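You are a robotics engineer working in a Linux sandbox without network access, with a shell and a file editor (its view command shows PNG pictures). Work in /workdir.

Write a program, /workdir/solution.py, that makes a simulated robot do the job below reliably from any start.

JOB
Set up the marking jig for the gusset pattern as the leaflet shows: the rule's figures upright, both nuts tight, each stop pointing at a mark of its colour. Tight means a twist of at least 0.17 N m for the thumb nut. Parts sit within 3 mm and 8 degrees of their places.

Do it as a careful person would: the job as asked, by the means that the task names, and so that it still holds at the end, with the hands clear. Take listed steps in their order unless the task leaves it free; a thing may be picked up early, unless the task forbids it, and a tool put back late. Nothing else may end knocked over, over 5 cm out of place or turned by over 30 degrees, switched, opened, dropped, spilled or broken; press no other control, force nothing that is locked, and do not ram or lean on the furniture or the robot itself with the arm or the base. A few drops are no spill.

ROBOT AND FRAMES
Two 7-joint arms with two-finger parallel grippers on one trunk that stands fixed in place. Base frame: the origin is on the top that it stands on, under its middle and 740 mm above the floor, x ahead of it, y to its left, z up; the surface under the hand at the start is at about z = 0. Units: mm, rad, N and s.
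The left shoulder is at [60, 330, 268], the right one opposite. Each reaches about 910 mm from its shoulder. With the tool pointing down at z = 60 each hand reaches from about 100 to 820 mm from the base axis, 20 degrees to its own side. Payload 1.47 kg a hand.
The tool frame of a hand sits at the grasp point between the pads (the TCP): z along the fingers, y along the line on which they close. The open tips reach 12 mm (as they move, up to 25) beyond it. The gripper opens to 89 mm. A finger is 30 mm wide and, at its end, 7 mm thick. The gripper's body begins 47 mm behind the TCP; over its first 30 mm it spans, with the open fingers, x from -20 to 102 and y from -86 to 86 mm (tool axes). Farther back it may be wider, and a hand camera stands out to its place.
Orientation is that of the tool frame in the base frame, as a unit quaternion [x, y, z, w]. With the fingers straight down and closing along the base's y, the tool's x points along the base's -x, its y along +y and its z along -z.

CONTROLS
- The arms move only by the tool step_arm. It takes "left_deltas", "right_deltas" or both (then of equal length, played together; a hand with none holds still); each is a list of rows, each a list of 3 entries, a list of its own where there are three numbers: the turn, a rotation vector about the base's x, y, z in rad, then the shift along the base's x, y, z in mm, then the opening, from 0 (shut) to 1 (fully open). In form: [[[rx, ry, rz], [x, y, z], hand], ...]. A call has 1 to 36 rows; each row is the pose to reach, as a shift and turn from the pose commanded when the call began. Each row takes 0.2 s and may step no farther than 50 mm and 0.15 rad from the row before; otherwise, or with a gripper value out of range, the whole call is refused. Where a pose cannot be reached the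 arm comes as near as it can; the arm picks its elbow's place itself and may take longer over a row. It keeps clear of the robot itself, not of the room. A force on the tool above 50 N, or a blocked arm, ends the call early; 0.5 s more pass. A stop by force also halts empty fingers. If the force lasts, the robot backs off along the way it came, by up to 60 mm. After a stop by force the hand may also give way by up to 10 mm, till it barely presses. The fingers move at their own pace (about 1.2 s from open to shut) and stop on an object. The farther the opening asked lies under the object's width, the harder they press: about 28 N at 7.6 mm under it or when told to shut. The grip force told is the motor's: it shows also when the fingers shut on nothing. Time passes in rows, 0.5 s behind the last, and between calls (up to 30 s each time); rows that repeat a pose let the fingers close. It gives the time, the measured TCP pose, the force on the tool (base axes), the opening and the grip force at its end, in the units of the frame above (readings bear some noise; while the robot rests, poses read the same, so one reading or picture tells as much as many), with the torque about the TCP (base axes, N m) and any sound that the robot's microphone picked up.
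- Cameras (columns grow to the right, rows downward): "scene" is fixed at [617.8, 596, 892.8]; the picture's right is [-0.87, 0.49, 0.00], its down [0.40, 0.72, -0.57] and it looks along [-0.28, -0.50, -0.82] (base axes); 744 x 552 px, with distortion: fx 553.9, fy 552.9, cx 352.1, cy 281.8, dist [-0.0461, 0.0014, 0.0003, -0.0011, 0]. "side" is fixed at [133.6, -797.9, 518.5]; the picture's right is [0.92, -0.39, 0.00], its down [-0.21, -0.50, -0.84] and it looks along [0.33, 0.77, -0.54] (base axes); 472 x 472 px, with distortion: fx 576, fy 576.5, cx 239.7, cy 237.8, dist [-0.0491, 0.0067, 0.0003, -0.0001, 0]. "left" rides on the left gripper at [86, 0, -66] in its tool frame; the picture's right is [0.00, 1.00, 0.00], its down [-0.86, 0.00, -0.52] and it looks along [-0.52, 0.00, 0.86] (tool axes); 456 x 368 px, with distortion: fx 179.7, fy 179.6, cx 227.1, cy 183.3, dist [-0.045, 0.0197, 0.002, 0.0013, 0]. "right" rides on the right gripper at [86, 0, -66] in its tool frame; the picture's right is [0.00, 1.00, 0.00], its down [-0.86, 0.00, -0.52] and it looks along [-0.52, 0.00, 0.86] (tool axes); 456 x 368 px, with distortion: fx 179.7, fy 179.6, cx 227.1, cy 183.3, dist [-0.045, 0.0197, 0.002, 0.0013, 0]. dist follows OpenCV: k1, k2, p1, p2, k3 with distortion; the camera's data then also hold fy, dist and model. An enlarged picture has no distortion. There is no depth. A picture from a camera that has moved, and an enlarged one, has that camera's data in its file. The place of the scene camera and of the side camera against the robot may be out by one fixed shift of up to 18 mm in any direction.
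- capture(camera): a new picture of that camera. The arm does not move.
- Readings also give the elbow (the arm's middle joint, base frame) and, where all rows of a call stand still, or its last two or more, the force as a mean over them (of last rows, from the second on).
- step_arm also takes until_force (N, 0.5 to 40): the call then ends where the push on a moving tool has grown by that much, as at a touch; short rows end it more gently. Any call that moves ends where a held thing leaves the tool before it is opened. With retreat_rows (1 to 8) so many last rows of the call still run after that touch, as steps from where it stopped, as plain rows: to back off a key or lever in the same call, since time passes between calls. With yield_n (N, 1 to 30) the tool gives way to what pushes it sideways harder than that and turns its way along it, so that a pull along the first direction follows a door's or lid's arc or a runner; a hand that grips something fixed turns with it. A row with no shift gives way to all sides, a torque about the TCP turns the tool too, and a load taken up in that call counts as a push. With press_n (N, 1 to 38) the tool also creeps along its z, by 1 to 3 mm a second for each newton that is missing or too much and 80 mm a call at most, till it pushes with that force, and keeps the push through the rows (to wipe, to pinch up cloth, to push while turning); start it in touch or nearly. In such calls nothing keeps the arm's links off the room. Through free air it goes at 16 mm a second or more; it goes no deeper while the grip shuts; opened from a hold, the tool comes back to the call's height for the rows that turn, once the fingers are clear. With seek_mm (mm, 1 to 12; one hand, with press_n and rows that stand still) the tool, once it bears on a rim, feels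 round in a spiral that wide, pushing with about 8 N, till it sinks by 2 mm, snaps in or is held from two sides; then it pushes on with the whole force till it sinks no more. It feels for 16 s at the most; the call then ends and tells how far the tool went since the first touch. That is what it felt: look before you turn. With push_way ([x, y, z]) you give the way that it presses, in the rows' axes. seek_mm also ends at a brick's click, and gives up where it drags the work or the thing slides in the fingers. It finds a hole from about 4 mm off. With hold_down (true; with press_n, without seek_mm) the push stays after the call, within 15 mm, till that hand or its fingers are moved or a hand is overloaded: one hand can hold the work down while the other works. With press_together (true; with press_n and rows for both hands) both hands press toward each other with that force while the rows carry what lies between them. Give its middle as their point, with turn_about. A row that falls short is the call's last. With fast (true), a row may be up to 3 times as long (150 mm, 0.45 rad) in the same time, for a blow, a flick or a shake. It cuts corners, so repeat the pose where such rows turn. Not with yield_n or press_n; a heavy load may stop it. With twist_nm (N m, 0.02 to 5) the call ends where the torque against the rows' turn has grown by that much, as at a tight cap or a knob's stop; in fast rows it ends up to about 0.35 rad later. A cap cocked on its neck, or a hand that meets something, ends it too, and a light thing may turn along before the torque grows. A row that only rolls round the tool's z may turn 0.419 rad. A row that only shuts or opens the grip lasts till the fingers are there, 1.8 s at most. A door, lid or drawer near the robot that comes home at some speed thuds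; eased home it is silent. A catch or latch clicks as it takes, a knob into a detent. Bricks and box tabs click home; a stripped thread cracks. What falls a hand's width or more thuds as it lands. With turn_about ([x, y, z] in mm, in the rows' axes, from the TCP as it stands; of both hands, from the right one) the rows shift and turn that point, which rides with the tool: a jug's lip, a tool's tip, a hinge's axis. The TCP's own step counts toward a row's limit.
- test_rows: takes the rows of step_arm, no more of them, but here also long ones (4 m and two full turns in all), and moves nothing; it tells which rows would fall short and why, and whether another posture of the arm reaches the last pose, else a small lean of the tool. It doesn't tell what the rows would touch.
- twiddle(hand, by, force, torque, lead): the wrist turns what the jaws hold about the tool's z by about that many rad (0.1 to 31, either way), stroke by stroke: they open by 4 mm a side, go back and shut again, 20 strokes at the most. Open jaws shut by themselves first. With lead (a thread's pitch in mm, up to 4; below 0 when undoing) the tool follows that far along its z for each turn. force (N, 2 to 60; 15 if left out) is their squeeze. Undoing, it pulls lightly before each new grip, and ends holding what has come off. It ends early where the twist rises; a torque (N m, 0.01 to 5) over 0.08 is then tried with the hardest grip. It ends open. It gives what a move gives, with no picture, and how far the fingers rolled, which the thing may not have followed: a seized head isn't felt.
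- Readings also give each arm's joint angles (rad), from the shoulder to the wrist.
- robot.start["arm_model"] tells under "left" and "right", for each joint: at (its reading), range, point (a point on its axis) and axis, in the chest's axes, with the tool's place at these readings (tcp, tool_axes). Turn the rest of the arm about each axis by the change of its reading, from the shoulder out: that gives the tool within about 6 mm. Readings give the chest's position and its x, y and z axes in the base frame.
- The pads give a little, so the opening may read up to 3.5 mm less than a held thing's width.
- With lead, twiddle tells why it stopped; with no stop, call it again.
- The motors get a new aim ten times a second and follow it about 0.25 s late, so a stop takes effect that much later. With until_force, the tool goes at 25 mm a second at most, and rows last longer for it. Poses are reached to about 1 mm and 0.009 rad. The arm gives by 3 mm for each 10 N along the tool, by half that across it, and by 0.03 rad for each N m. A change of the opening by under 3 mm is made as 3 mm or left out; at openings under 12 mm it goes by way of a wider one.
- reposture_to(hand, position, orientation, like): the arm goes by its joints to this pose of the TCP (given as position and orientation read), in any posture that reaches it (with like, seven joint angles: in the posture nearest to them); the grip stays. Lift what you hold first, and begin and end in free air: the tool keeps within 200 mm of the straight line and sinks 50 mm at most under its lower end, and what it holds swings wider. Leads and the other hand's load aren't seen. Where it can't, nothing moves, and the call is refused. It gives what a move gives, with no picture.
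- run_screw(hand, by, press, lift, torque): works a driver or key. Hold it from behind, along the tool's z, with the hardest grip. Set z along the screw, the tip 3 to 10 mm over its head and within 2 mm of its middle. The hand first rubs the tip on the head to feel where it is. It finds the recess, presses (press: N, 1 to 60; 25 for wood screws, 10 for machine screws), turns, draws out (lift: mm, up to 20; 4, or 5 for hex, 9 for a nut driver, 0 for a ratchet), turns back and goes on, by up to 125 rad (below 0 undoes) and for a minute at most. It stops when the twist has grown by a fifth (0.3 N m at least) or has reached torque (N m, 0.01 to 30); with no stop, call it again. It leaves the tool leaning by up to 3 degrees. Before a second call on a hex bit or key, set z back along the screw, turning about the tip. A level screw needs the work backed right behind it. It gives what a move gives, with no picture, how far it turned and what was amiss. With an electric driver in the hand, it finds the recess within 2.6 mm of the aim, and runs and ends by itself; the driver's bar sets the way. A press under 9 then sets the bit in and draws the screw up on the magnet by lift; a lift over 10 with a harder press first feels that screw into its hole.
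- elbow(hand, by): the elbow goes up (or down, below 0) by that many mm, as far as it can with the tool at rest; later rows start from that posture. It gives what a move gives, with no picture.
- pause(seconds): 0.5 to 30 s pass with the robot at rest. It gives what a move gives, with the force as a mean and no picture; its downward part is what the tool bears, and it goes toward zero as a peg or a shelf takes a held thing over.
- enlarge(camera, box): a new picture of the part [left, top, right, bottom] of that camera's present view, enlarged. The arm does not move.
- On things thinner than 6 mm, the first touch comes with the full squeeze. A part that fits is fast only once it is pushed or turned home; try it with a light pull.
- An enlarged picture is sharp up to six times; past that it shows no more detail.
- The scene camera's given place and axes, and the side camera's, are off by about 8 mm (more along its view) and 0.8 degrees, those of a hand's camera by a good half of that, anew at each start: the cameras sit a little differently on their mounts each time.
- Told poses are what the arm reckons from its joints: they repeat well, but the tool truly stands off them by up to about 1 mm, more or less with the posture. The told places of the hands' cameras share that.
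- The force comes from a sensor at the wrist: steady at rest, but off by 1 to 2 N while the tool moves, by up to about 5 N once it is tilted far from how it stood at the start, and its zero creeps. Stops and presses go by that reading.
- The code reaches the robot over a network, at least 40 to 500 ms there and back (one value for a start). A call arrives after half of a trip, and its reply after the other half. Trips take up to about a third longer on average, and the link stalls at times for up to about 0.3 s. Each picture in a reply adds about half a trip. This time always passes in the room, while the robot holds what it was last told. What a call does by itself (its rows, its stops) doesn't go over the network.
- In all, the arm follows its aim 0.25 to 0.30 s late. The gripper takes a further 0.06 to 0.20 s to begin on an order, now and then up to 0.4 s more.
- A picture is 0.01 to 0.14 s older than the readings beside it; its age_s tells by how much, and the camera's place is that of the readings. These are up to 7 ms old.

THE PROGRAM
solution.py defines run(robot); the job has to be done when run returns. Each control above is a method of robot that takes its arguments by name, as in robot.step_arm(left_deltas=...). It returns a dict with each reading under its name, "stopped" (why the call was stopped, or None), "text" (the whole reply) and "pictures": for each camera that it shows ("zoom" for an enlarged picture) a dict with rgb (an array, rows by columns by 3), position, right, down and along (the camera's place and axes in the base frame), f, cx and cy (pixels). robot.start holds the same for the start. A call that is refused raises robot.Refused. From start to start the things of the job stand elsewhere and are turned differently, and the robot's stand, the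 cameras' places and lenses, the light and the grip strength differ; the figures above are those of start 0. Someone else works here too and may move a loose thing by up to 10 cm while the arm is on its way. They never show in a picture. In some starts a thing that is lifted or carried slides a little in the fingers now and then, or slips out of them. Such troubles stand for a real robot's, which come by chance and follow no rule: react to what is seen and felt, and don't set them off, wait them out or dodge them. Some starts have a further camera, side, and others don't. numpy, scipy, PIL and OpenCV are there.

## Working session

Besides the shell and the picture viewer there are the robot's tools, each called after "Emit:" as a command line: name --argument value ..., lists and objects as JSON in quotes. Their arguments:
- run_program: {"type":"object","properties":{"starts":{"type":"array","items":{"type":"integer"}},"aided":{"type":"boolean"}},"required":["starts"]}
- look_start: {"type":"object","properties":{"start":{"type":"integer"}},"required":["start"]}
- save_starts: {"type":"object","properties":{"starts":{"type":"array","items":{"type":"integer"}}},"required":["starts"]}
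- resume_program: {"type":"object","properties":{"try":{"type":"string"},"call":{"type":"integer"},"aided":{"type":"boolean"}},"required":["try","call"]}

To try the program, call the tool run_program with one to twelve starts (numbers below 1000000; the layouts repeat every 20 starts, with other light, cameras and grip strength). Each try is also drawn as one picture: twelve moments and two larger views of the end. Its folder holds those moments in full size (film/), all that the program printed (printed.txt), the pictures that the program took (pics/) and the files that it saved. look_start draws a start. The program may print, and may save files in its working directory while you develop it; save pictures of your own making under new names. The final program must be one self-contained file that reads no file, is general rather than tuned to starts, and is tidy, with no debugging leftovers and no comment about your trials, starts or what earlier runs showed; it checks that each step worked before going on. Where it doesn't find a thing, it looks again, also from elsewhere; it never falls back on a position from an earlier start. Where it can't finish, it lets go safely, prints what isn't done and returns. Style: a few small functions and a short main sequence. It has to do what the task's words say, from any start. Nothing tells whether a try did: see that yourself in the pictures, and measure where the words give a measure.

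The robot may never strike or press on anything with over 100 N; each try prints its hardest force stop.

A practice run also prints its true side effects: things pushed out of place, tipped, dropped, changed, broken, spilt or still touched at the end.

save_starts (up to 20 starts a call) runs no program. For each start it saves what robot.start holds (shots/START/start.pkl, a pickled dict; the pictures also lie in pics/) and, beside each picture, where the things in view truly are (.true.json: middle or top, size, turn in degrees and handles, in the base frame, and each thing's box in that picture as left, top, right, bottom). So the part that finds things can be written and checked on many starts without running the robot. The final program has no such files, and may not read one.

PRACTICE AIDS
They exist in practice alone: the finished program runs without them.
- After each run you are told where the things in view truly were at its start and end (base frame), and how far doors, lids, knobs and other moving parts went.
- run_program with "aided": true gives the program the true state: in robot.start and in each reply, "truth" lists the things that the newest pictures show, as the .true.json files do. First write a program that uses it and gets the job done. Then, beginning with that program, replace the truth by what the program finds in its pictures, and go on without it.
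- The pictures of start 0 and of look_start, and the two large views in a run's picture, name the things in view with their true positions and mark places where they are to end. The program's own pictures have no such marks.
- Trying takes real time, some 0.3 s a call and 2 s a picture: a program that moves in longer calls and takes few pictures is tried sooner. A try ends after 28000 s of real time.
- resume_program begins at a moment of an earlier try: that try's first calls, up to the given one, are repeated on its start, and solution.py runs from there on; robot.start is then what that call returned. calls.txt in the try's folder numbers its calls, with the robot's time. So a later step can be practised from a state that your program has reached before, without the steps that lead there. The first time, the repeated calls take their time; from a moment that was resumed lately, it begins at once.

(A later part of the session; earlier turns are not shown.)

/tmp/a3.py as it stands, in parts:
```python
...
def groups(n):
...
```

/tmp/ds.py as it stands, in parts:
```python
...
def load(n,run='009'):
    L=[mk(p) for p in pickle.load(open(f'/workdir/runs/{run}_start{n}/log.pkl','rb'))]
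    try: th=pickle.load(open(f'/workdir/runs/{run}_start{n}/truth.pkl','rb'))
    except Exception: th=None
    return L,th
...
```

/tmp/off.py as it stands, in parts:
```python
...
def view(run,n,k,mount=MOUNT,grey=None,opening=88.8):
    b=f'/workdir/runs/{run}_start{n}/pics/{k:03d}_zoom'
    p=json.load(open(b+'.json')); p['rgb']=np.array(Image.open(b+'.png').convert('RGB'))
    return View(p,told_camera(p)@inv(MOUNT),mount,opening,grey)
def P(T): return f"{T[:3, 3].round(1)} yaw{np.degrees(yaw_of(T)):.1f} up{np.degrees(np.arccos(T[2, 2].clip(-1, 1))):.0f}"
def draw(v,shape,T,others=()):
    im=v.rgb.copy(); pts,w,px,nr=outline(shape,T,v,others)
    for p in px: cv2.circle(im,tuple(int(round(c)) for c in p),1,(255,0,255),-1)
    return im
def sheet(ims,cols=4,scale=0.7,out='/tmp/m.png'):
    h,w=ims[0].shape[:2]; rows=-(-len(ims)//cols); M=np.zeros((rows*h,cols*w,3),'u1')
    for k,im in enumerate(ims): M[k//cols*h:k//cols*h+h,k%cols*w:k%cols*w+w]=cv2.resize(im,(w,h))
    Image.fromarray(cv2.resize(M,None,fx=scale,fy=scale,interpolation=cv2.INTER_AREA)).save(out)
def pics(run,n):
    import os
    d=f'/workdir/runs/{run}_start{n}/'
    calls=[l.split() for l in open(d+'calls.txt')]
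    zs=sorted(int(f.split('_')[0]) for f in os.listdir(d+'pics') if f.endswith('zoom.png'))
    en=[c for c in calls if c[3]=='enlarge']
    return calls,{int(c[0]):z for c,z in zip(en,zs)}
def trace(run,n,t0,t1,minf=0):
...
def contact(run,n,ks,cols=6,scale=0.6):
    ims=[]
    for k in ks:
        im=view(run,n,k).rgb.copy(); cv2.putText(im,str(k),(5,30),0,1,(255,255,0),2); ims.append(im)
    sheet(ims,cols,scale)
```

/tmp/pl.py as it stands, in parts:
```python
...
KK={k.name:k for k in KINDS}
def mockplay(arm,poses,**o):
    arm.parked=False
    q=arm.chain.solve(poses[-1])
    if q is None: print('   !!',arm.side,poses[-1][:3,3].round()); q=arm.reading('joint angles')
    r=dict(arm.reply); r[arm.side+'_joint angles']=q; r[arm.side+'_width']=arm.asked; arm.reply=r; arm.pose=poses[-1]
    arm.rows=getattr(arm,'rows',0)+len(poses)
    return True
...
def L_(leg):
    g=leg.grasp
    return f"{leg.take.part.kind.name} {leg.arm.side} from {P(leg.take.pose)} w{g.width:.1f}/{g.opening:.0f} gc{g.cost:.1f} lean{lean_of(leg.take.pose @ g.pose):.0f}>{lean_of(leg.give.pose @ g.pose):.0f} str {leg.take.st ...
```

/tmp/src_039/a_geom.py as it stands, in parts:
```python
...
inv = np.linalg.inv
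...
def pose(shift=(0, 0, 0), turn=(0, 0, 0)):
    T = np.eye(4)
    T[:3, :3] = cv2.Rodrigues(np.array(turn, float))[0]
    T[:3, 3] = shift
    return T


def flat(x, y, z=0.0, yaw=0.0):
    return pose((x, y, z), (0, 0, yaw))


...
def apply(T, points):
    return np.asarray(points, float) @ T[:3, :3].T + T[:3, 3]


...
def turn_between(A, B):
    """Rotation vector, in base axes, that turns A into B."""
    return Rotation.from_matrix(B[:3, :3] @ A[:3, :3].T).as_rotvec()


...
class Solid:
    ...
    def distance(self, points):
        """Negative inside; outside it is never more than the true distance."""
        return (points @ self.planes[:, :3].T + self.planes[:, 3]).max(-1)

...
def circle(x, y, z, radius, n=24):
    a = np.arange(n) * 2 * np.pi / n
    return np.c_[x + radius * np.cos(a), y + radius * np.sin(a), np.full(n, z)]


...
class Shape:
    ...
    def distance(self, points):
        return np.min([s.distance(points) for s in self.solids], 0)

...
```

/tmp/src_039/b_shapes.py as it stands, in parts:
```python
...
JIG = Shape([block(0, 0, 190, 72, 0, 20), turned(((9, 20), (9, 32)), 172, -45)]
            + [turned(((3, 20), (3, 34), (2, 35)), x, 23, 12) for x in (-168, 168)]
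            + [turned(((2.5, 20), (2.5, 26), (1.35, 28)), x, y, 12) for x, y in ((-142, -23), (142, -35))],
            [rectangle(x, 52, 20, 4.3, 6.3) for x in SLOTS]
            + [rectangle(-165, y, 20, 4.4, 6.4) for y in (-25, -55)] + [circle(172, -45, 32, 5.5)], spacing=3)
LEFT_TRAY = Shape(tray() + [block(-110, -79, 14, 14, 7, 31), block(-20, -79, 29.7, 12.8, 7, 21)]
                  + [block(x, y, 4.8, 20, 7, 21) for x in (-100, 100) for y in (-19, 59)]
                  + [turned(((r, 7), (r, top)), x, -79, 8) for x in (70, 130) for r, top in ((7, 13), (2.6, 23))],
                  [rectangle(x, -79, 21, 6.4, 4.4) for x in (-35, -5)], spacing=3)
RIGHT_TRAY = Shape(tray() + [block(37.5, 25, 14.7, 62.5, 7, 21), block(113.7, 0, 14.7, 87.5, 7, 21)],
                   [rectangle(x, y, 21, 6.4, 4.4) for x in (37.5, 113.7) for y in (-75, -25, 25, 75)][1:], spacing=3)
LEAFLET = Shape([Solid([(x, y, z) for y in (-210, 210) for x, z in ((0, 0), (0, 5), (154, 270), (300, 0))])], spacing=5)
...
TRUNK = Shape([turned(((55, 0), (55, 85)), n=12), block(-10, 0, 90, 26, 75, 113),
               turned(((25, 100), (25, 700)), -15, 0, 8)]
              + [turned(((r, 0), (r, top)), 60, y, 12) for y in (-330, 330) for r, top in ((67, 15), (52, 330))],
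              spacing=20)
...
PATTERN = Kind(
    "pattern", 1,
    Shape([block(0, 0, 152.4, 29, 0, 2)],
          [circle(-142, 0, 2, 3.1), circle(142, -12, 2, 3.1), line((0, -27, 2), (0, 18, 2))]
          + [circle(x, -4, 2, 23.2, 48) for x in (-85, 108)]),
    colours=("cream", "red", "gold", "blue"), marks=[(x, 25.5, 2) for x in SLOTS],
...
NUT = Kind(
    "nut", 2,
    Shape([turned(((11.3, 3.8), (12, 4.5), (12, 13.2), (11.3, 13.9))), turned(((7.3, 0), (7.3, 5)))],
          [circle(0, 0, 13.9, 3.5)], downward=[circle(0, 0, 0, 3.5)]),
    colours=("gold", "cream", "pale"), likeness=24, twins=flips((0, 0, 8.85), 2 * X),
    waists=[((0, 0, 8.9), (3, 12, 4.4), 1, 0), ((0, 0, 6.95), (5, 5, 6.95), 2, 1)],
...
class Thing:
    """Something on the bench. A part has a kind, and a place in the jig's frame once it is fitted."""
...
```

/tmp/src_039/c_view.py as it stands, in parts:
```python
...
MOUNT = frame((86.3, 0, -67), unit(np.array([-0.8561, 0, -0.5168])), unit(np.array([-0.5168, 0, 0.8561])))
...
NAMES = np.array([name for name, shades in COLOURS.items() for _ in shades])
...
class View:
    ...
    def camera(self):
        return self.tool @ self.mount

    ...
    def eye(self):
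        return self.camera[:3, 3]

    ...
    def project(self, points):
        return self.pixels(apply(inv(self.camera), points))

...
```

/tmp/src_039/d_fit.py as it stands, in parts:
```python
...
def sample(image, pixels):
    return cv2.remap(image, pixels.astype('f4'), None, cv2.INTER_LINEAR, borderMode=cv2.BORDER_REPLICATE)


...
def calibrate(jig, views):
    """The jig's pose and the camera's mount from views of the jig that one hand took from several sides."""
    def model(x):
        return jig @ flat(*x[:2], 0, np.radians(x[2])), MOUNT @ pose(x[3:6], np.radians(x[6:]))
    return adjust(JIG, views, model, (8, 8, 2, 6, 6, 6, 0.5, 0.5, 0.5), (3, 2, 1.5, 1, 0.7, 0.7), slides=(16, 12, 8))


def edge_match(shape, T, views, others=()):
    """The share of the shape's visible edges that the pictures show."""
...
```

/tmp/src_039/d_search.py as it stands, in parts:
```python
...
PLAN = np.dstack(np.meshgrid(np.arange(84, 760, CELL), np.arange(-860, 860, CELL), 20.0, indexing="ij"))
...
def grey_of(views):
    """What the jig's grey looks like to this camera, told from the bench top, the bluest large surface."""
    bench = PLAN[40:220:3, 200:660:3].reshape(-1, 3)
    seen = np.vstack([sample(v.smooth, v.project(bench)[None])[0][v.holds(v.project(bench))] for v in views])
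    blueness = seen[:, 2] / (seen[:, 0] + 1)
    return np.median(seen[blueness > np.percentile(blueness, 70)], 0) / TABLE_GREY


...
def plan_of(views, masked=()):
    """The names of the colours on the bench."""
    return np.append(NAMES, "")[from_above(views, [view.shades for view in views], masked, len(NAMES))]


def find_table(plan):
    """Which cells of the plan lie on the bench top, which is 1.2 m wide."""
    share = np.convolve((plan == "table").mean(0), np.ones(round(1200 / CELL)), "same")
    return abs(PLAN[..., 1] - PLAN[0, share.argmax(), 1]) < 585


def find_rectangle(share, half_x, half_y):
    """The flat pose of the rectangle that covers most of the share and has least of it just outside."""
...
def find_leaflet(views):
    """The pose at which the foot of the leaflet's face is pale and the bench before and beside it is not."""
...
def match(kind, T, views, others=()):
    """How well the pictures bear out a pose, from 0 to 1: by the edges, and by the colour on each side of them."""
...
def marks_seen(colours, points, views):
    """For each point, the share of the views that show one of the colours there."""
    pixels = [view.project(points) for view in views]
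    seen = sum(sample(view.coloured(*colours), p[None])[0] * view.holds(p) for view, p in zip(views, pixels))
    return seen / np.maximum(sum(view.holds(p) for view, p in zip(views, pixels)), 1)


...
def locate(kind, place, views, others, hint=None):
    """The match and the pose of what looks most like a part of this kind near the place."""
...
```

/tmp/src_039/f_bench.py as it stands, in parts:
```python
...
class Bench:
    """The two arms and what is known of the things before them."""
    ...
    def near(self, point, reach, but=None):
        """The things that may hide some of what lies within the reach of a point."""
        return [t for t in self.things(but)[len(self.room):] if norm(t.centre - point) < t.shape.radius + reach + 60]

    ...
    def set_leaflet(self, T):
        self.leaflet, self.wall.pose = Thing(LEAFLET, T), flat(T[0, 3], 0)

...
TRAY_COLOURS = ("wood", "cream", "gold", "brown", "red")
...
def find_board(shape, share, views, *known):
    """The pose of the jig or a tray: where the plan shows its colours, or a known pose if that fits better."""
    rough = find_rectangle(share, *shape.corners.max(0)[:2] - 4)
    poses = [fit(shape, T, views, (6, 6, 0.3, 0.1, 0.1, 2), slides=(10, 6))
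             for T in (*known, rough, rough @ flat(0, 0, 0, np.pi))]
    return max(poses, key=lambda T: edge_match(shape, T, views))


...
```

View /tmp/m.png

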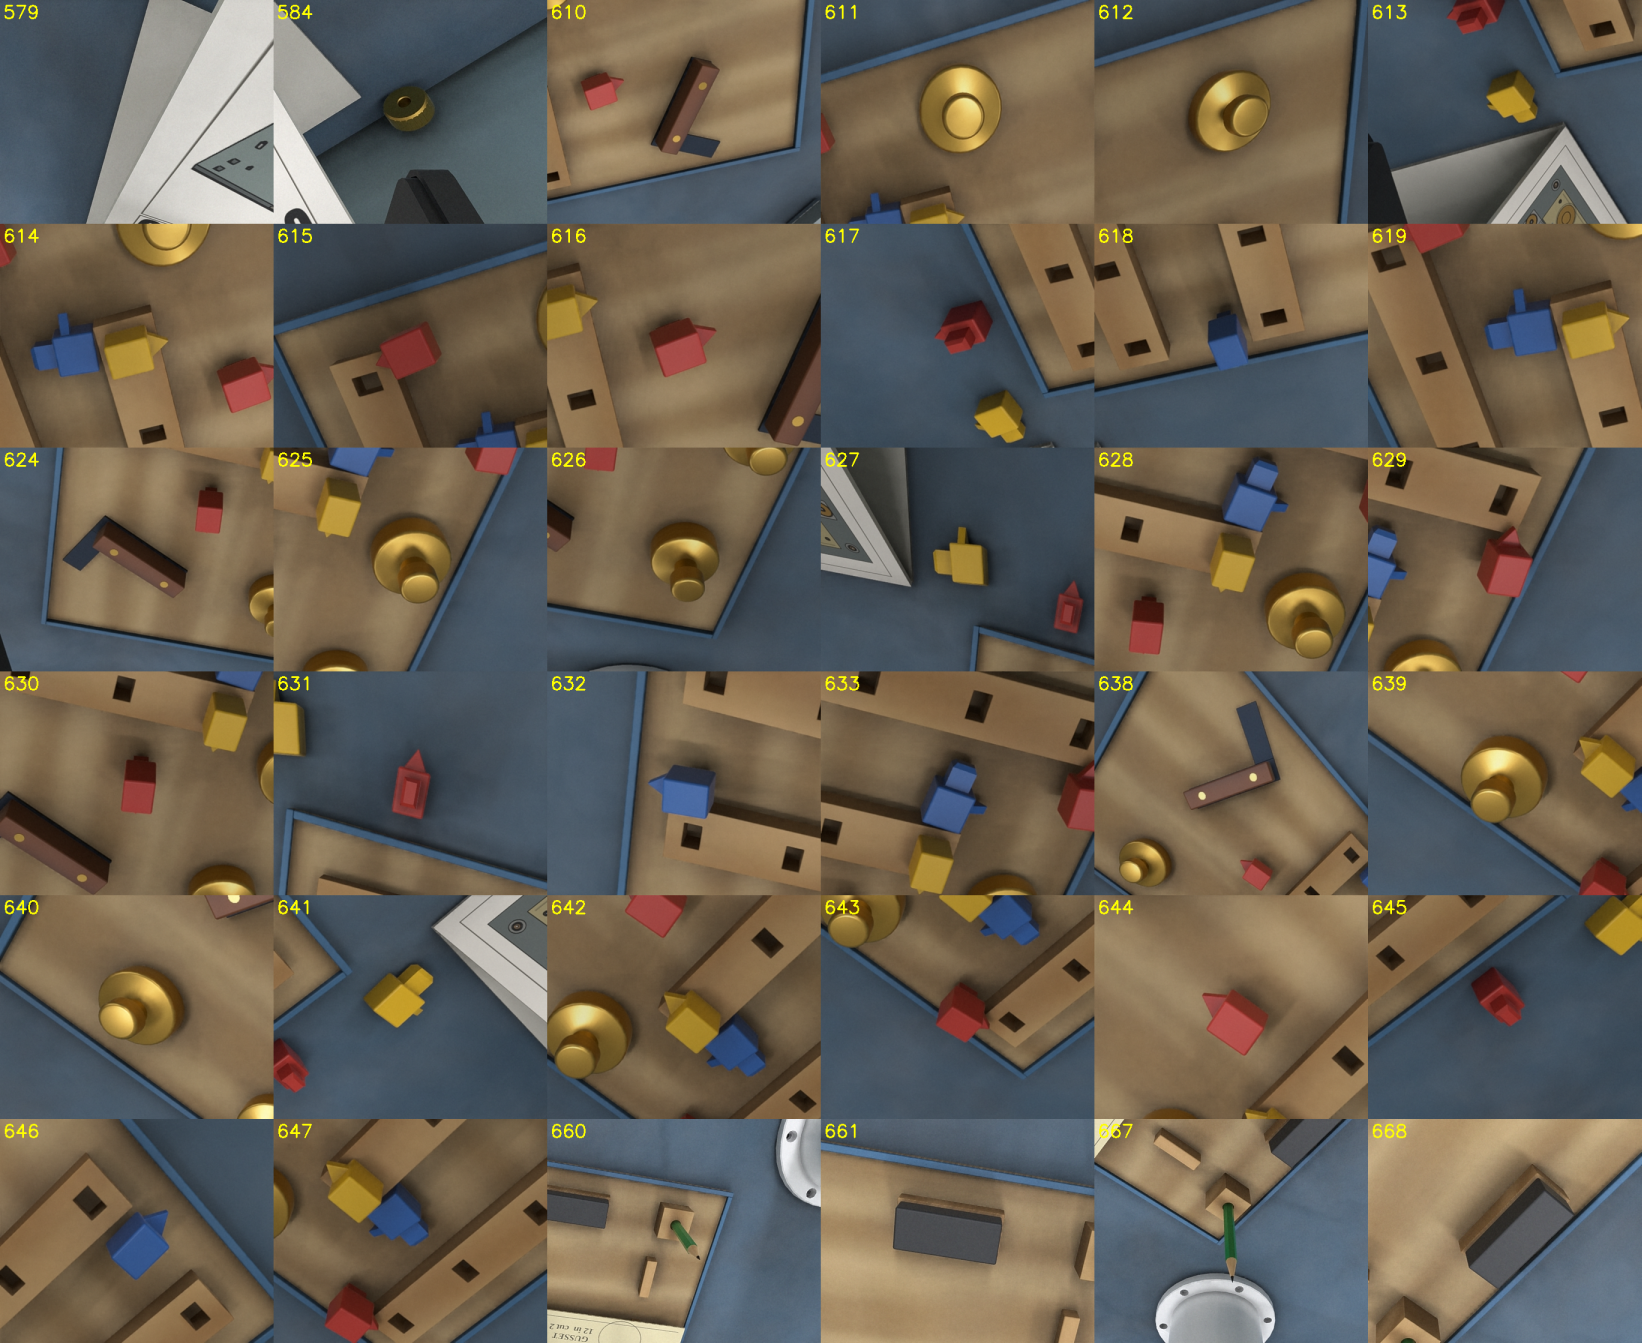

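```bash
cd /workdir; cat /tmp/t1.py; cat > /tmp/cal2.py <<'E'
exec(open('/tmp/off.py').read())
import pickle
def calib(run,n):
    calls,M=pics(run,n); ks=list(M.values())[:16]
    vs=[view(run,n,k) for k in ks]
    return ks,vs
if __name__=='__main__':
    for n in (151,144,150):
        ks,vs=calib('039',n)
        for k,v in zip(ks,vs): print(n,k,P(v.tool),round(v.f))
E
export OMP_NUM_THREADS=1 OPENBLAS_NUM_THREADS=1; python3 /tmp/cal2.py | head -16
```

```text
exec(open('/tmp/off.py').read())
import pickle
def V(n,ks,grey=None):
    vs=[view('036',n,k) for k in ks]; g=grey_of(vs) if grey is None else grey
    for v in vs: v.grey=g
    return vs
out={}
for n in (140,143):
    ks=sorted(int(f.split('/')[-1].split('_')[0]) for f in glob.glob(f'/workdir/runs/036_start{n}/pics/*_zoom.png'))
    L=V(n,ks[:4]); R=V(n,ks[4:8]); gl,gr=L[0].grey,R[0].grey
    views=L+R; plan=plan_of(views); top=find_table(plan)&(TRUNK.distance(PLAN)>8)
    J=find_rectangle((plan=="pale")*top,190,72)
    for side,close,far in (('right',V(n,ks[8:12],gr),R),('left',V(n,ks[12:16],gl),L)):
        res=[]
        for turn in (0,np.pi):
            T,m=calibrate(J@flat(0,0,0,turn),close+far)
            res.append(([round(float(edge_match(JIG,T,[v])),2) for v in close],T,m))
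        res.sort(key=lambda r:-np.mean(r[0])); J=res[0][1]; D=inv(MOUNT)@res[0][2]
        print(n,side,res[0][0],res[1][0],P(J),D[:3,3].round(1),np.degrees(turn_between(np.eye(4),D)).round(2),far[0].grey.round(),flush=True); out[n,side]=(J,res[0][2],far[0].grey,top)
pickle.dump(out,open('/tmp/cal036.pkl','wb'))
# timeline of pictures that look at the square's place
n=140; J=out[n,'right'][0]; c=apply(J@flat(38,-20.2,22),SQUARE.shape.centre)
ks=sorted(int(f.split('/')[-1].split('_')[0]) for f in glob.glob(f'/workdir/runs/036_start{n}/pics/*_zoom.png'))
s=''
for k in ks:
    v=view('036',n,k); p=v.project(c)
    if norm(p-v.size/2)<45 and k>700: s+=f"{k}:{norm(v.eye-c):.0f} "
print(s[:2500])
151 10 [329.6 328.5 379. ] yaw-180.0 up180 337
151 11 [329.6 328.6 379. ] yaw-180.0 up180 337
151 12 [329.6 328.6 379. ] yaw-180.0 up180 339
151 13 [329.6 328.6 379. ] yaw-180.0 up180 340
151 26 [ 330.1 -330.2  380.2] yaw-179.9 up180 337
151 27 [ 330.1 -330.2  380.2] yaw-179.9 up180 337
151 28 [ 330.1 -330.2  380.2] yaw-179.9 up180 339
151 29 [ 330.1 -330.2  380.2] yaw-179.9 up180 340
151 34 [191.7  10.4 163.1] yaw-65.2 up180 324
151 39 [394.1 168.1 225.9] yaw13.5 up180 426
151 44 [173.8  51.6 227.5] yaw114.8 up180 426
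151 48 [350.2 157.2 162.8] yaw-166.5 up179 324
151 62 [175.7  19.  161. ] yaw156.6 up180 324
151 67 [359.2 124.7 225.2] yaw-75.3 up180 426
151 72 [217.1   0.9 225.6] yaw-23.6 up180 426
151 77 [347.1 168.1 161.5] yaw105.2 up179 324
```

```bash
cd /workdir; cat > /tmp/reb.py <<'E'
# rebuild the bench of an unlogged run from its first pictures: b=rebuild(run,n); W(b,k,side)
exec(open('/tmp/off.py').read())
exec("def mockplay"+open('/tmp/pl.py').read().split("def mockplay")[1].split("_L={}")[0])
exec("def L_"+open('/tmp/pl.py').read().split("def L_")[1])
import pickle,os
def rebuild(run,n,skip=0,verbose=True):
    class R: start=pickle.load(open(f'/workdir/shots/{n%20}/start.pkl','rb')); Refused=Exception
    b=Bench(R); b.run,b.n=run,n; f=f'/tmp/reb_{run}_{n}_{skip}.pkl'
    if not os.path.exists(f):
        ks=list(pics(run,n)[1].values())[skip:skip+16]; S={}
        def V(ks,grey=None):
            vs=[view(run,n,k) for k in ks]; g=grey_of(vs) if grey is None else grey
            for v in vs: v.grey=g
            return vs
        A,B=V(ks[:4]),V(ks[4:8]); views=A+B; plan=plan_of(views); top=find_table(plan)&(TRUNK.distance(PLAN)>8)
        J=find_rectangle((plan=="pale")*top,190,72); far_={}
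        for close,far in ((V(ks[8:12],B[0].grey),B),(V(ks[12:16],A[0].grey),A)):
            side='left' if far[0].tool[1,3]>0 else 'right'; res=[]; far_[side]=far
            for turn in (0,np.pi):
                T,m=calibrate(J@flat(0,0,0,turn),close+far); res.append((edge_match(JIG,T,close),T,m))
            e,J,m=max(res,key=first); D=inv(MOUNT)@m
            for v in close+far: v.mount=m
            print(n,side,[round(r[0],2) for r in res],P(J),D[:3,3].round(1),np.degrees(turn_between(np.eye(4),D)).round(2),far[0].grey.round(),flush=True)
            S[side]=(m,far[0].grey)
        wooden=np.isin(plan_of(views),TRAY_COLOURS)*top; lw=PLAN[...,1]>J[1,3]
        S.update(J=J,top=top,leaf=find_leaflet(views),trays=[find_board(LEFT_TRAY,wooden*lw,far_['left']),find_board(RIGHT_TRAY,wooden*~lw,far_['right'])])
        pickle.dump(S,open(f,'wb'))
    S=pickle.load(open(f,'rb')); b.top=S['top']; b.jig=Thing(JIG,S['J']); b.set_leaflet(S['leaf'])
    b.trays=[Thing(LEFT_TRAY,S['trays'][0]),Thing(RIGHT_TRAY,S['trays'][1])]
    for arm in b.arms: arm.mount,arm.grey=S[arm.side]
    if verbose: print('jig',P(S['J']),'leaflet',P(S['leaf']),'trays',[P(T) for T in S['trays']])
    return b
def W(b,k,side,opening=88.8):
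    arm=b.arms[side=='right']; return view(b.run,b.n,k,arm.mount,arm.grey,opening)
PAL=dict(table=(70,90,130),pale=(200,200,200),cream=(255,245,190),wood=(170,130,90),dark=(30,30,30),brown=(100,50,20),red=(255,0,0),gold=(255,200,0),blue=(0,0,255),green=(0,200,0))
def classes(v): return np.array([PAL[n] for n in NAMES],'u1')[v.shades]
E
cat > /tmp/t9.py <<'E'
exec(open('/tmp/reb.py').read())
b=rebuild('039',151)
vs=[W(b,k,'left') for k in (574,579,584)]
v=vs[2]; d=v.camera[:3,:3]@np.r_[(v.size/2-v.centre)/v.f,1]; pt=v.eye+d*(20-v.eye[2])/d[2]; print('point',pt)
m,T=locate(NUT,pt,vs,b.near(pt,15)); print(m,P(T),T[:3,2].round(2),apply(T,NUT.shape.centre).round(1))
print('wall dist',b.wall.distance(apply(T,NUT.shape.centre)[None]),'leaflet',b.leaflet.distance(apply(T,NUT.shape.centre)[None]))
w=W(b,583,'left'); im=draw(w,LEAFLET,b.leaflet.pose)
for y in range(0,600,8): cv2.circle(im,tuple(int(c) for c in w.project(apply(b.wall.pose,np.array([205.,y,0])))),1,(0,255,0),-1)
sheet([draw(v,NUT.shape,T),im,W(b,578,'left').rgb,W(b,573,'left').rgb],2,1.5)
pickle.dump(T,open('/tmp/nut151.pkl','wb'))
E
export OMP_NUM_THREADS=1 OPENBLAS_NUM_THREADS=1; python3 /tmp/t9.py
```

```text
151 right [np.float64(0.82), np.float64(0.15)] [267.7  88.6   0. ] yaw41.1 up0 [ 0.2 -4.2  8.1] [ 0.42  0.18 -0.25] [112. 122. 126.]
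151 left [np.float64(0.83), np.float64(0.34)] [266.9  87.9   0. ] yaw41.3 up0 [-1.5 -2.8  1.1] [0.46 0.06 0.04] [132. 145. 151.]
jig [266.9  87.9   0. ] yaw41.3 up0 leaflet [521.  70.   0.] yaw0.0 up0 trays ['[336.8 444.9  -0. ] yaw-14.2 up0', '[ 3.436e+02 -2.790e+02  1.000e-01] yaw-5.2 up0']
point [727.0917213  296.82033099  20.        ]
0.8452453801530477 [732.5 296.5  20.9] yaw-157.6 up94 [-0.99  0.08 -0.07] [725.6 297.   20.4]
wall dist [0.39445887] leaflet [17.03144137]
```

View /tmp/m.png

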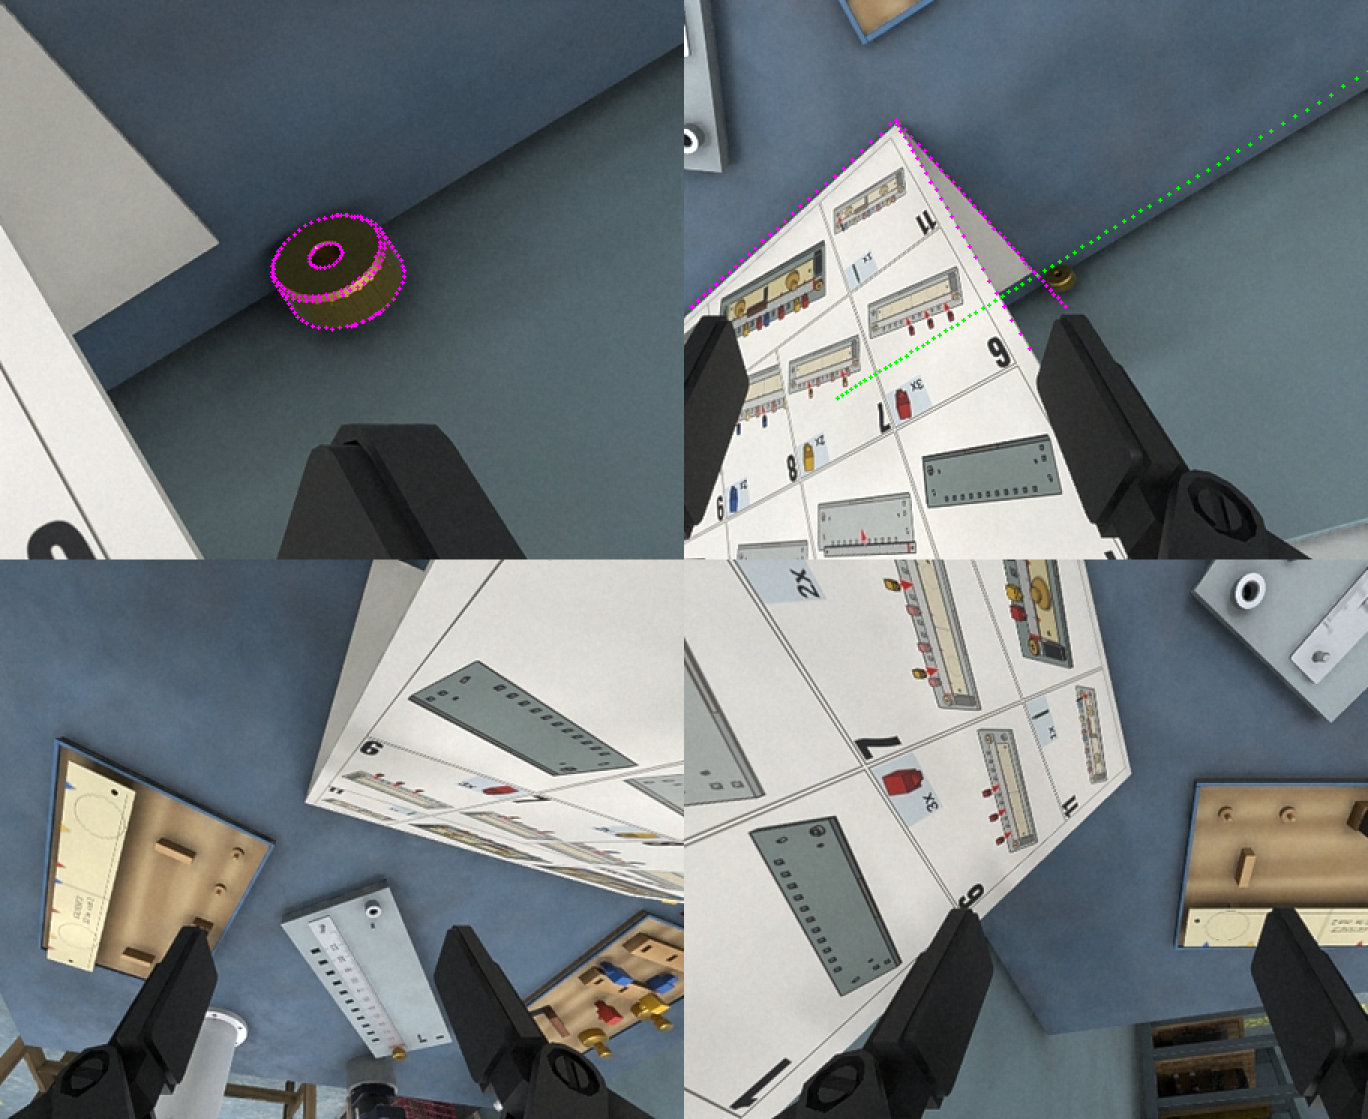

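```bash
cd /workdir; cat > /tmp/t9.py <<'E'
exec(open('/tmp/reb.py').read())
b=rebuild('039',144)
ks=trace('039',144,100,330); 
ks=[k for k in ks if view('039',144,k).f<420]; contact('039',144,ks[:24])
E
export OMP_NUM_THREADS=1 OPENBLAS_NUM_THREADS=1; python3 /tmp/t9.py | awk '!/f[5-9][0-9][0-9]$|f1[0-9][0-9][0-9]$/'
```

```text
144 right [np.float64(0.34), np.float64(0.85)] [316.2  19.7   0. ] yaw-95.6 up0 [2.7 0.4 5.7] [-0.16  0.41 -0.11] [144. 160. 166.]
144 left [np.float64(0.83), np.float64(0.35)] [314.5  18.6   0. ] yaw-95.7 up0 [ 2.6 -1.7  0.6] [ 0.23 -0.37 -0.18] [199. 217. 224.]
jig [314.5  18.6   0. ] yaw-95.7 up0 leaflet [550.  104.1   0. ] yaw2.0 up0 trays ['[3.360e+02 3.732e+02 1.000e-01] yaw5.4 up0', '[ 3.495e+02 -3.256e+02  1.000e-01] yaw8.9 up0']
sp | 67 103.2 81 [306.1 -82.2 162.2] yaw75.0 up180 f324
tsp | 71 114.0 87 [345.8 316.4 263.2] yaw-114.3 up180 f256
 | 72 114.1 88 [345.8 316.4 263.2] yaw-114.3 up180 f244
 | 73 114.2 89 [345.8 316.4 263.2] yaw-114.3 up180 f311
 | 74 114.3 90 [345.8 316.4 263.2] yaw-114.3 up180 f427
tsp | 81 120.7 98 [408.8 362.4 264.7] yaw5.2 up180 f256
 | 82 120.8 99 [408.8 362.4 264.7] yaw5.2 up180 f263
 | 83 121.0 100 [408.8 362.4 264.7] yaw5.2 up180 f296
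tsp | 91 127.5 109 [338.  394.8 263.6] yaw125.5 up180 f256
 | 92 127.6 110 [338.  394.9 263.6] yaw125.5 up180 f244
 | 93 127.8 111 [338.1 394.9 263.6] yaw125.5 up180 f238
tsrpeptsp | 107 171.1 127 [ 361.2 -376.   244.5] yaw-121.1 up180 f252
tsp | 121 178.5 141 [ 431.2 -337.2  244.9] yaw-1.2 up180 f252
tsp | 135 185.9 156 [ 363.4 -297.4  244.3] yaw118.8 up180 f252
tsp | 149 209.9 171 [ 329.3 -330.5  380.3] yaw-179.8 up180 f337
 | 150 210.1 172 [ 329.3 -330.5  380.3] yaw-179.8 up180 f337
 | 151 210.2 173 [ 329.4 -330.5  380.3] yaw-179.8 up180 f339
 | 152 210.3 174 [ 329.4 -330.5  380.3] yaw-179.8 up180 f340
tsrpeptsp | 162 228.9 185 [328.8 329.2 378.9] yaw179.7 up180 f337
 | 163 229.0 186 [328.8 329.2 378.9] yaw179.7 up180 f337
 | 164 229.2 188 [328.8 329.2 378.9] yaw179.7 up180 f339
 | 165 229.3 189 [328.8 329.2 378.9] yaw179.7 up180 f340
tsp | 169 239.4 193 [322.2 387.8 237.8] yaw-77.7 up180 f256
 | 170 239.6 194 [322.2 387.8 237.8] yaw-77.7 up180 f275
tsp | 174 245.6 199 [346.  462.  238.9] yaw42.1 up180 f256
 | 175 245.7 200 [346.  462.  238.9] yaw42.1 up180 f276
tsp | 179 251.7 204 [269.5 445.9 238.1] yaw162.2 up180 f256
 | 180 251.9 205 [269.5 445.9 238.1] yaw162.2 up180 f275
tsp | 184 264.4 210 [419.  248.7 378.9] yaw0.2 up180 f337
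 | 185 264.5 211 [419.  248.7 378.9] yaw0.2 up180 f337
 | 186 264.7 212 [419.  248.7 378.8] yaw0.2 up180 f339
 | 187 264.8 213 [419.  248.7 378.8] yaw0.2 up180 f340
tsrpeptsp | 197 278.2 224 [ 420.5 -250.1  380.4] yaw-0.2 up180 f337
 | 198 278.3 225 [ 420.5 -250.   380.4] yaw-0.1 up180 f337
 | 199 278.5 226 [ 420.5 -250.   380.4] yaw-0.2 up180 f339
 | 200 278.6 227 [ 420.5 -250.1  380.4] yaw-0.2 up180 f340
tsrpeptsp | 210 295.6 238 [318.3 396.7 238.4] yaw-119.3 up180 f256
 | 211 295.7 239 [318.3 396.7 238.4] yaw-119.3 up180 f275
tsp | 215 301.7 243 [385.8 437.  238.5] yaw0.9 up180 f256
 | 216 301.8 244 [385.8 437.  238.5] yaw0.9 up180 f275
tsp | 220 307.8 249 [317.2 474.7 238.8] yaw120.8 up180 f256
 | 221 307.9 250 [317.2 474.7 238.8] yaw120.8 up180 f276
tsp | 225 321.9 254 [379.2 398.4 378.7] yaw-89.7 up180 f337
 | 226 322.0 255 [379.3 398.4 378.7] yaw-89.7 up180 f337
 | 227 322.2 256 [379.3 398.4 378.7] yaw-89.7 up180 f339
 | 228 322.3 257 [379.2 398.4 378.7] yaw-89.7 up180 f340
```

View /tmp/m.png

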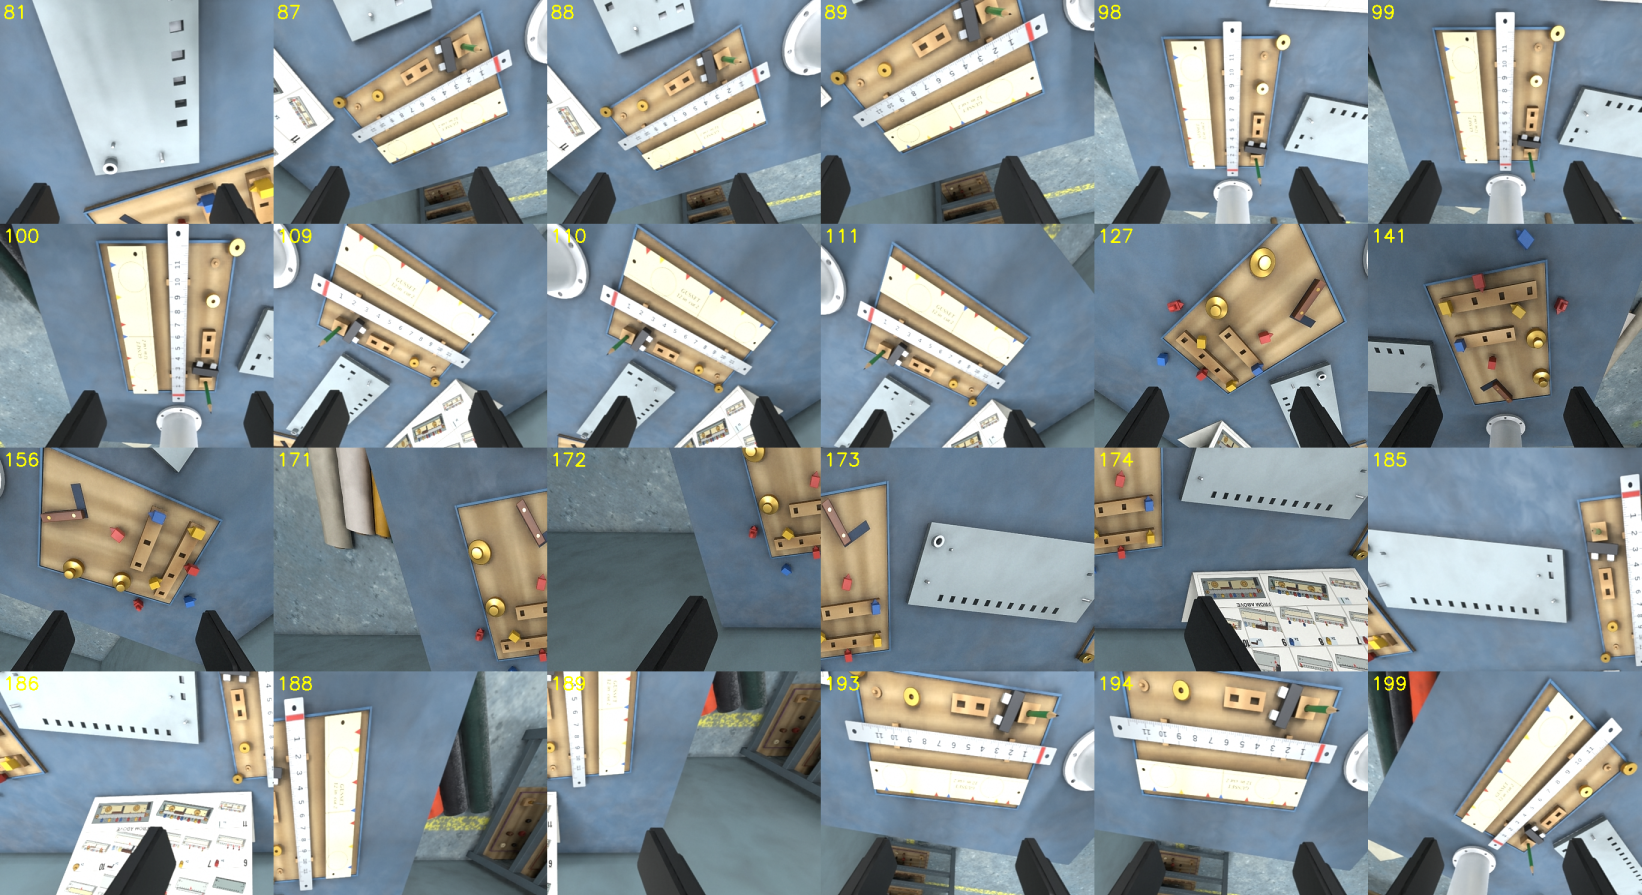

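```bash
cd /workdir; cat > /tmp/t9.py <<'E'
exec(open('/tmp/reb.py').read())
b=rebuild('039',144)
hint=b.trays[0].pose@pose((0,59,21)); rule=b.trays[0].pose@pose((0,-19,21))
ims=[]
for ks in ((89,100,111),(194,200,205)):
    vs=[W(b,k,'left') for k in ks]; o=b.near(hint[:3,3],155)
    for v in vs:
        pts=lambda T,ys:np.array([apply(T,(x,y,2)) for x in np.linspace(-120,120,30) for y in ys])
        print([np.percentile(sample(v.smooth,v.project(pts(T,ys))[None])[0],[10,50,90],axis=0).round().astype(int).tolist() for T,ys in ((hint,(-15,0,10)),(rule,(-3,3)))])
    m,T=locate(PATTERN,hint[:3,3],vs,o,hint); print(m,P(T),'edge',edge_match(PATTERN.shape,T,vs,o),'match',match(PATTERN,T,vs,o),marks_seen(PATTERN.colours[1:],apply(T,PATTERN.marks),vs).round(1))
    ims+=[draw(v,PATTERN.shape,T,o) for v in vs]+[classes(v) for v in vs]
sheet(ims,3,1.0)
E
export OMP_NUM_THREADS=1 OPENBLAS_NUM_THREADS=1; python3 /tmp/t9.py
```

```text
jig [314.5  18.6   0. ] yaw-95.7 up0 leaflet [550.  104.1   0. ] yaw2.0 up0 trays ['[3.360e+02 3.732e+02 1.000e-01] yaw5.4 up0', '[ 3.495e+02 -3.256e+02  1.000e-01] yaw8.9 up0']
[[[254, 254, 221], [255, 255, 232], [255, 255, 246]], [[225, 234, 236], [248, 254, 254], [255, 255, 255]]]
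[[[254, 254, 232], [255, 255, 237], [255, 255, 243]], [[207, 215, 220], [246, 252, 254], [255, 255, 255]]]
[[[254, 254, 235], [255, 255, 242], [255, 255, 248]], [[238, 241, 243], [254, 254, 254], [255, 255, 255]]]
0.46118164723229804 [330.7 433.   21.7] yaw5.4 up0 edge 0.6045986238729724 match 0.46118164723229804 [0.7 1.  0.  0.7 0.  0.  1.  0.  1.  0.  0.4]
[[[254, 254, 234], [255, 255, 248], [255, 255, 254]], [[237, 240, 241], [254, 255, 255], [255, 255, 255]]]
[[[254, 254, 251], [255, 255, 255], [255, 255, 255]], [[240, 242, 243], [255, 255, 255], [255, 255, 255]]]
[[[254, 254, 251], [255, 255, 255], [255, 255, 255]], [[217, 223, 228], [252, 254, 254], [255, 255, 255]]]
0.12431505830558731 [330.8 433.   21.9] yaw5.4 up0 edge 0.551875527050334 match 0.12747940868451035 [0.6 1.  0.  0.7 0.  0.  0.8 0.  1.  0.  0.3]
```

View /tmp/m.png

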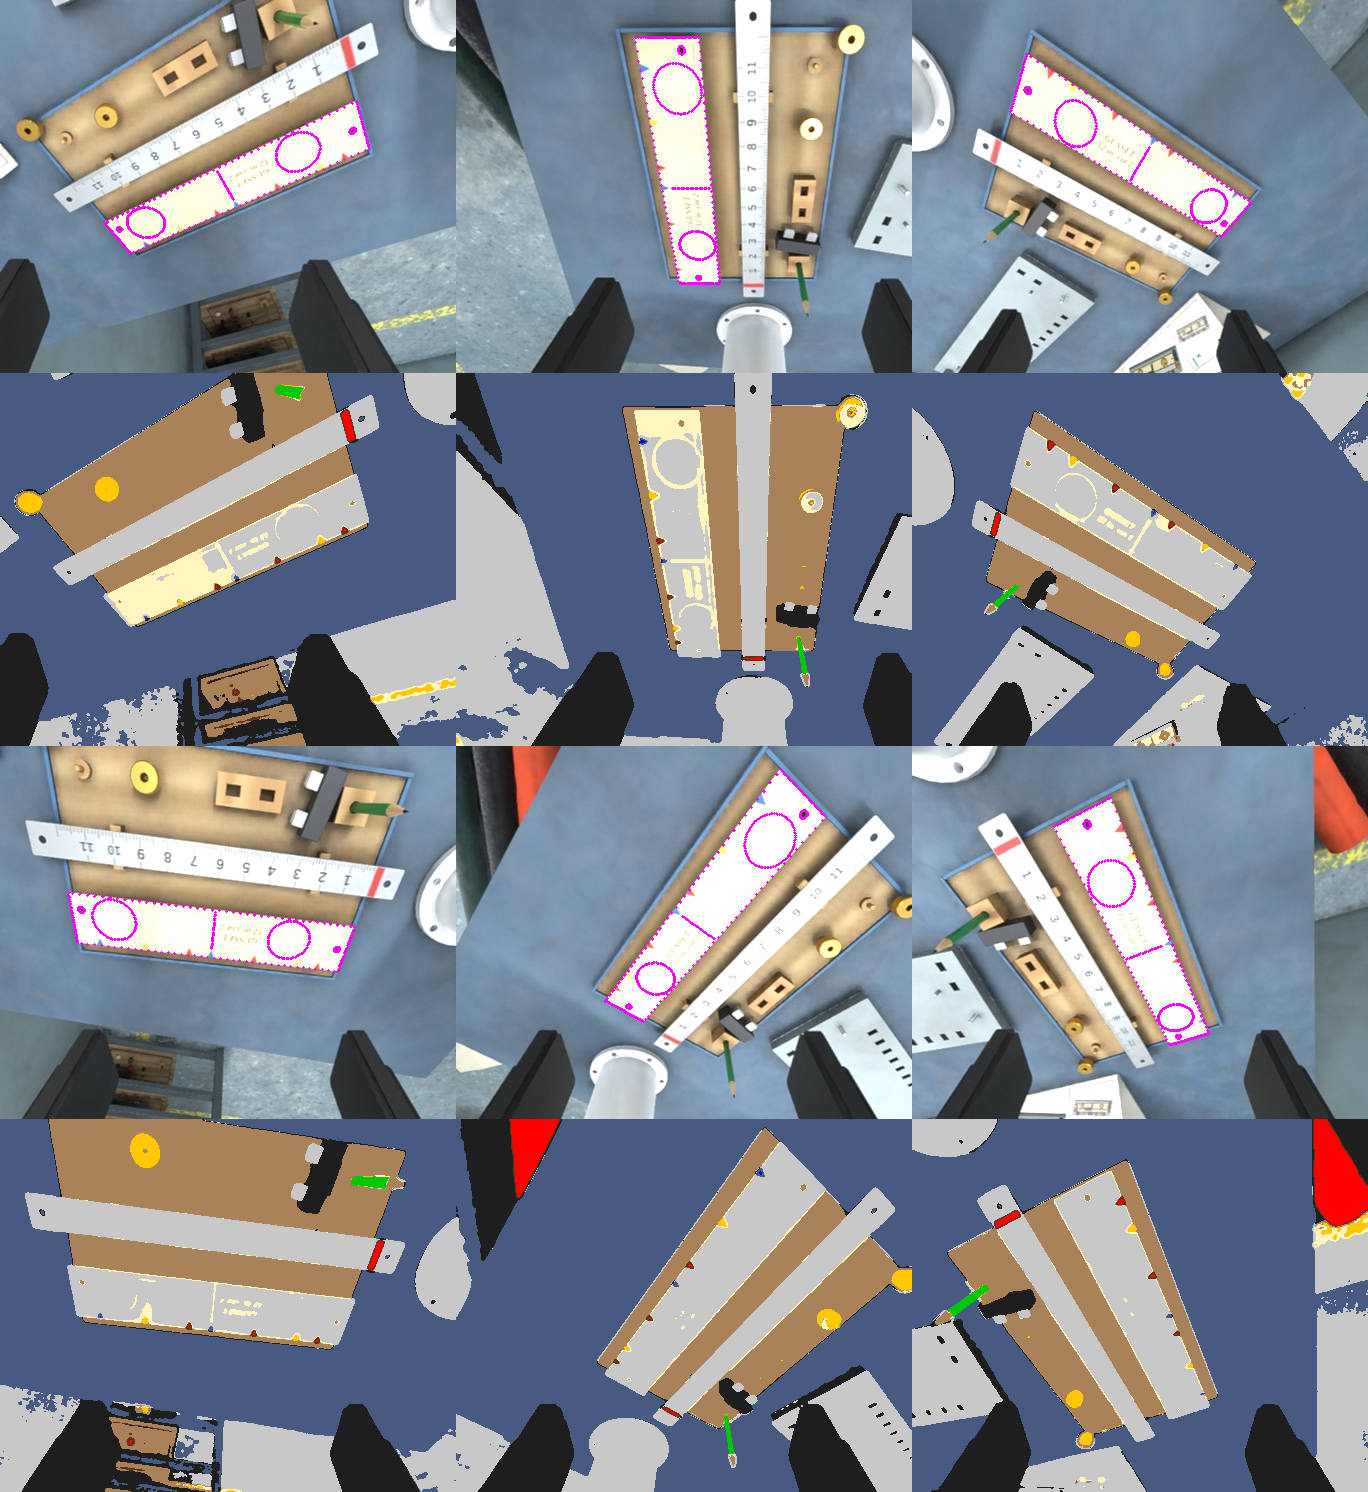

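```bash
cd /workdir; cat > /tmp/t10.py <<'E'
exec(open('/tmp/off.py').read())
import os,re
out=[]
for d in sorted(glob.glob('/workdir/runs/0[23]*_start*')):
    run,n=re.match(r'.*/(\d+)_start(\d+)',d).groups(); n=int(n)
    if n in [o[1] for o in out] or run<'023' or not os.path.isdir(d+'/pics'): continue
    ks=sorted(int(f.split('_')[0]) for f in os.listdir(d+'/pics') if f.endswith('zoom.png'))[:8]
    if len(ks)<8: continue
    try:
        vs=[view(run,n,k) for k in ks]
        if vs[0].tool[2,3]<370: continue
        out.append((run,n,grey_of(vs[:4]).round(),grey_of(vs[4:]).round()))
    except Exception as e: pass
g=sorted([(x[1],r,n,s,tuple(x)) for r,n,a,b in out for s,x in (('L',a),('R',b))])
print(len(g),np.percentile([x[0] for x in g],[0,2,10,25,50,75,90,95,98,100]))
for x in g[:5]+g[-12:]: print(x[1:4],np.array(x[4]))
E
export OMP_NUM_THREADS=1 OPENBLAS_NUM_THREADS=1; python3 /tmp/t10.py
```

```text
186 [106.   111.4  119.5  127.   136.   146.75 156.   160.75 171.9  217.  ]
('033', 128, 'R') [ 94. 106. 115.]
('029', 90, 'L') [100. 107. 112.]
('036', 135, 'R') [ 99. 108. 117.]
('036', 132, 'R') [102. 110. 117.]
('026', 44, 'R') [103. 112. 116.]
('039', 144, 'R') [144. 160. 166.]
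('039', 147, 'L') [148. 160. 175.]
('036', 132, 'L') [149. 161. 173.]
('032', 98, 'L') [141. 162. 176.]
('033', 121, 'L') [148. 162. 164.]
('033', 126, 'R') [149. 163. 165.]
('033', 120, 'R') [154. 165. 183.]
('023', 21, 'L') [155. 171. 176.]
('026', 47, 'L') [164. 174. 180.]
('026', 47, 'R') [169. 176. 178.]
('032', 92, 'L') [163. 181. 183.]
('039', 144, 'L') [199. 217. 224.]
```

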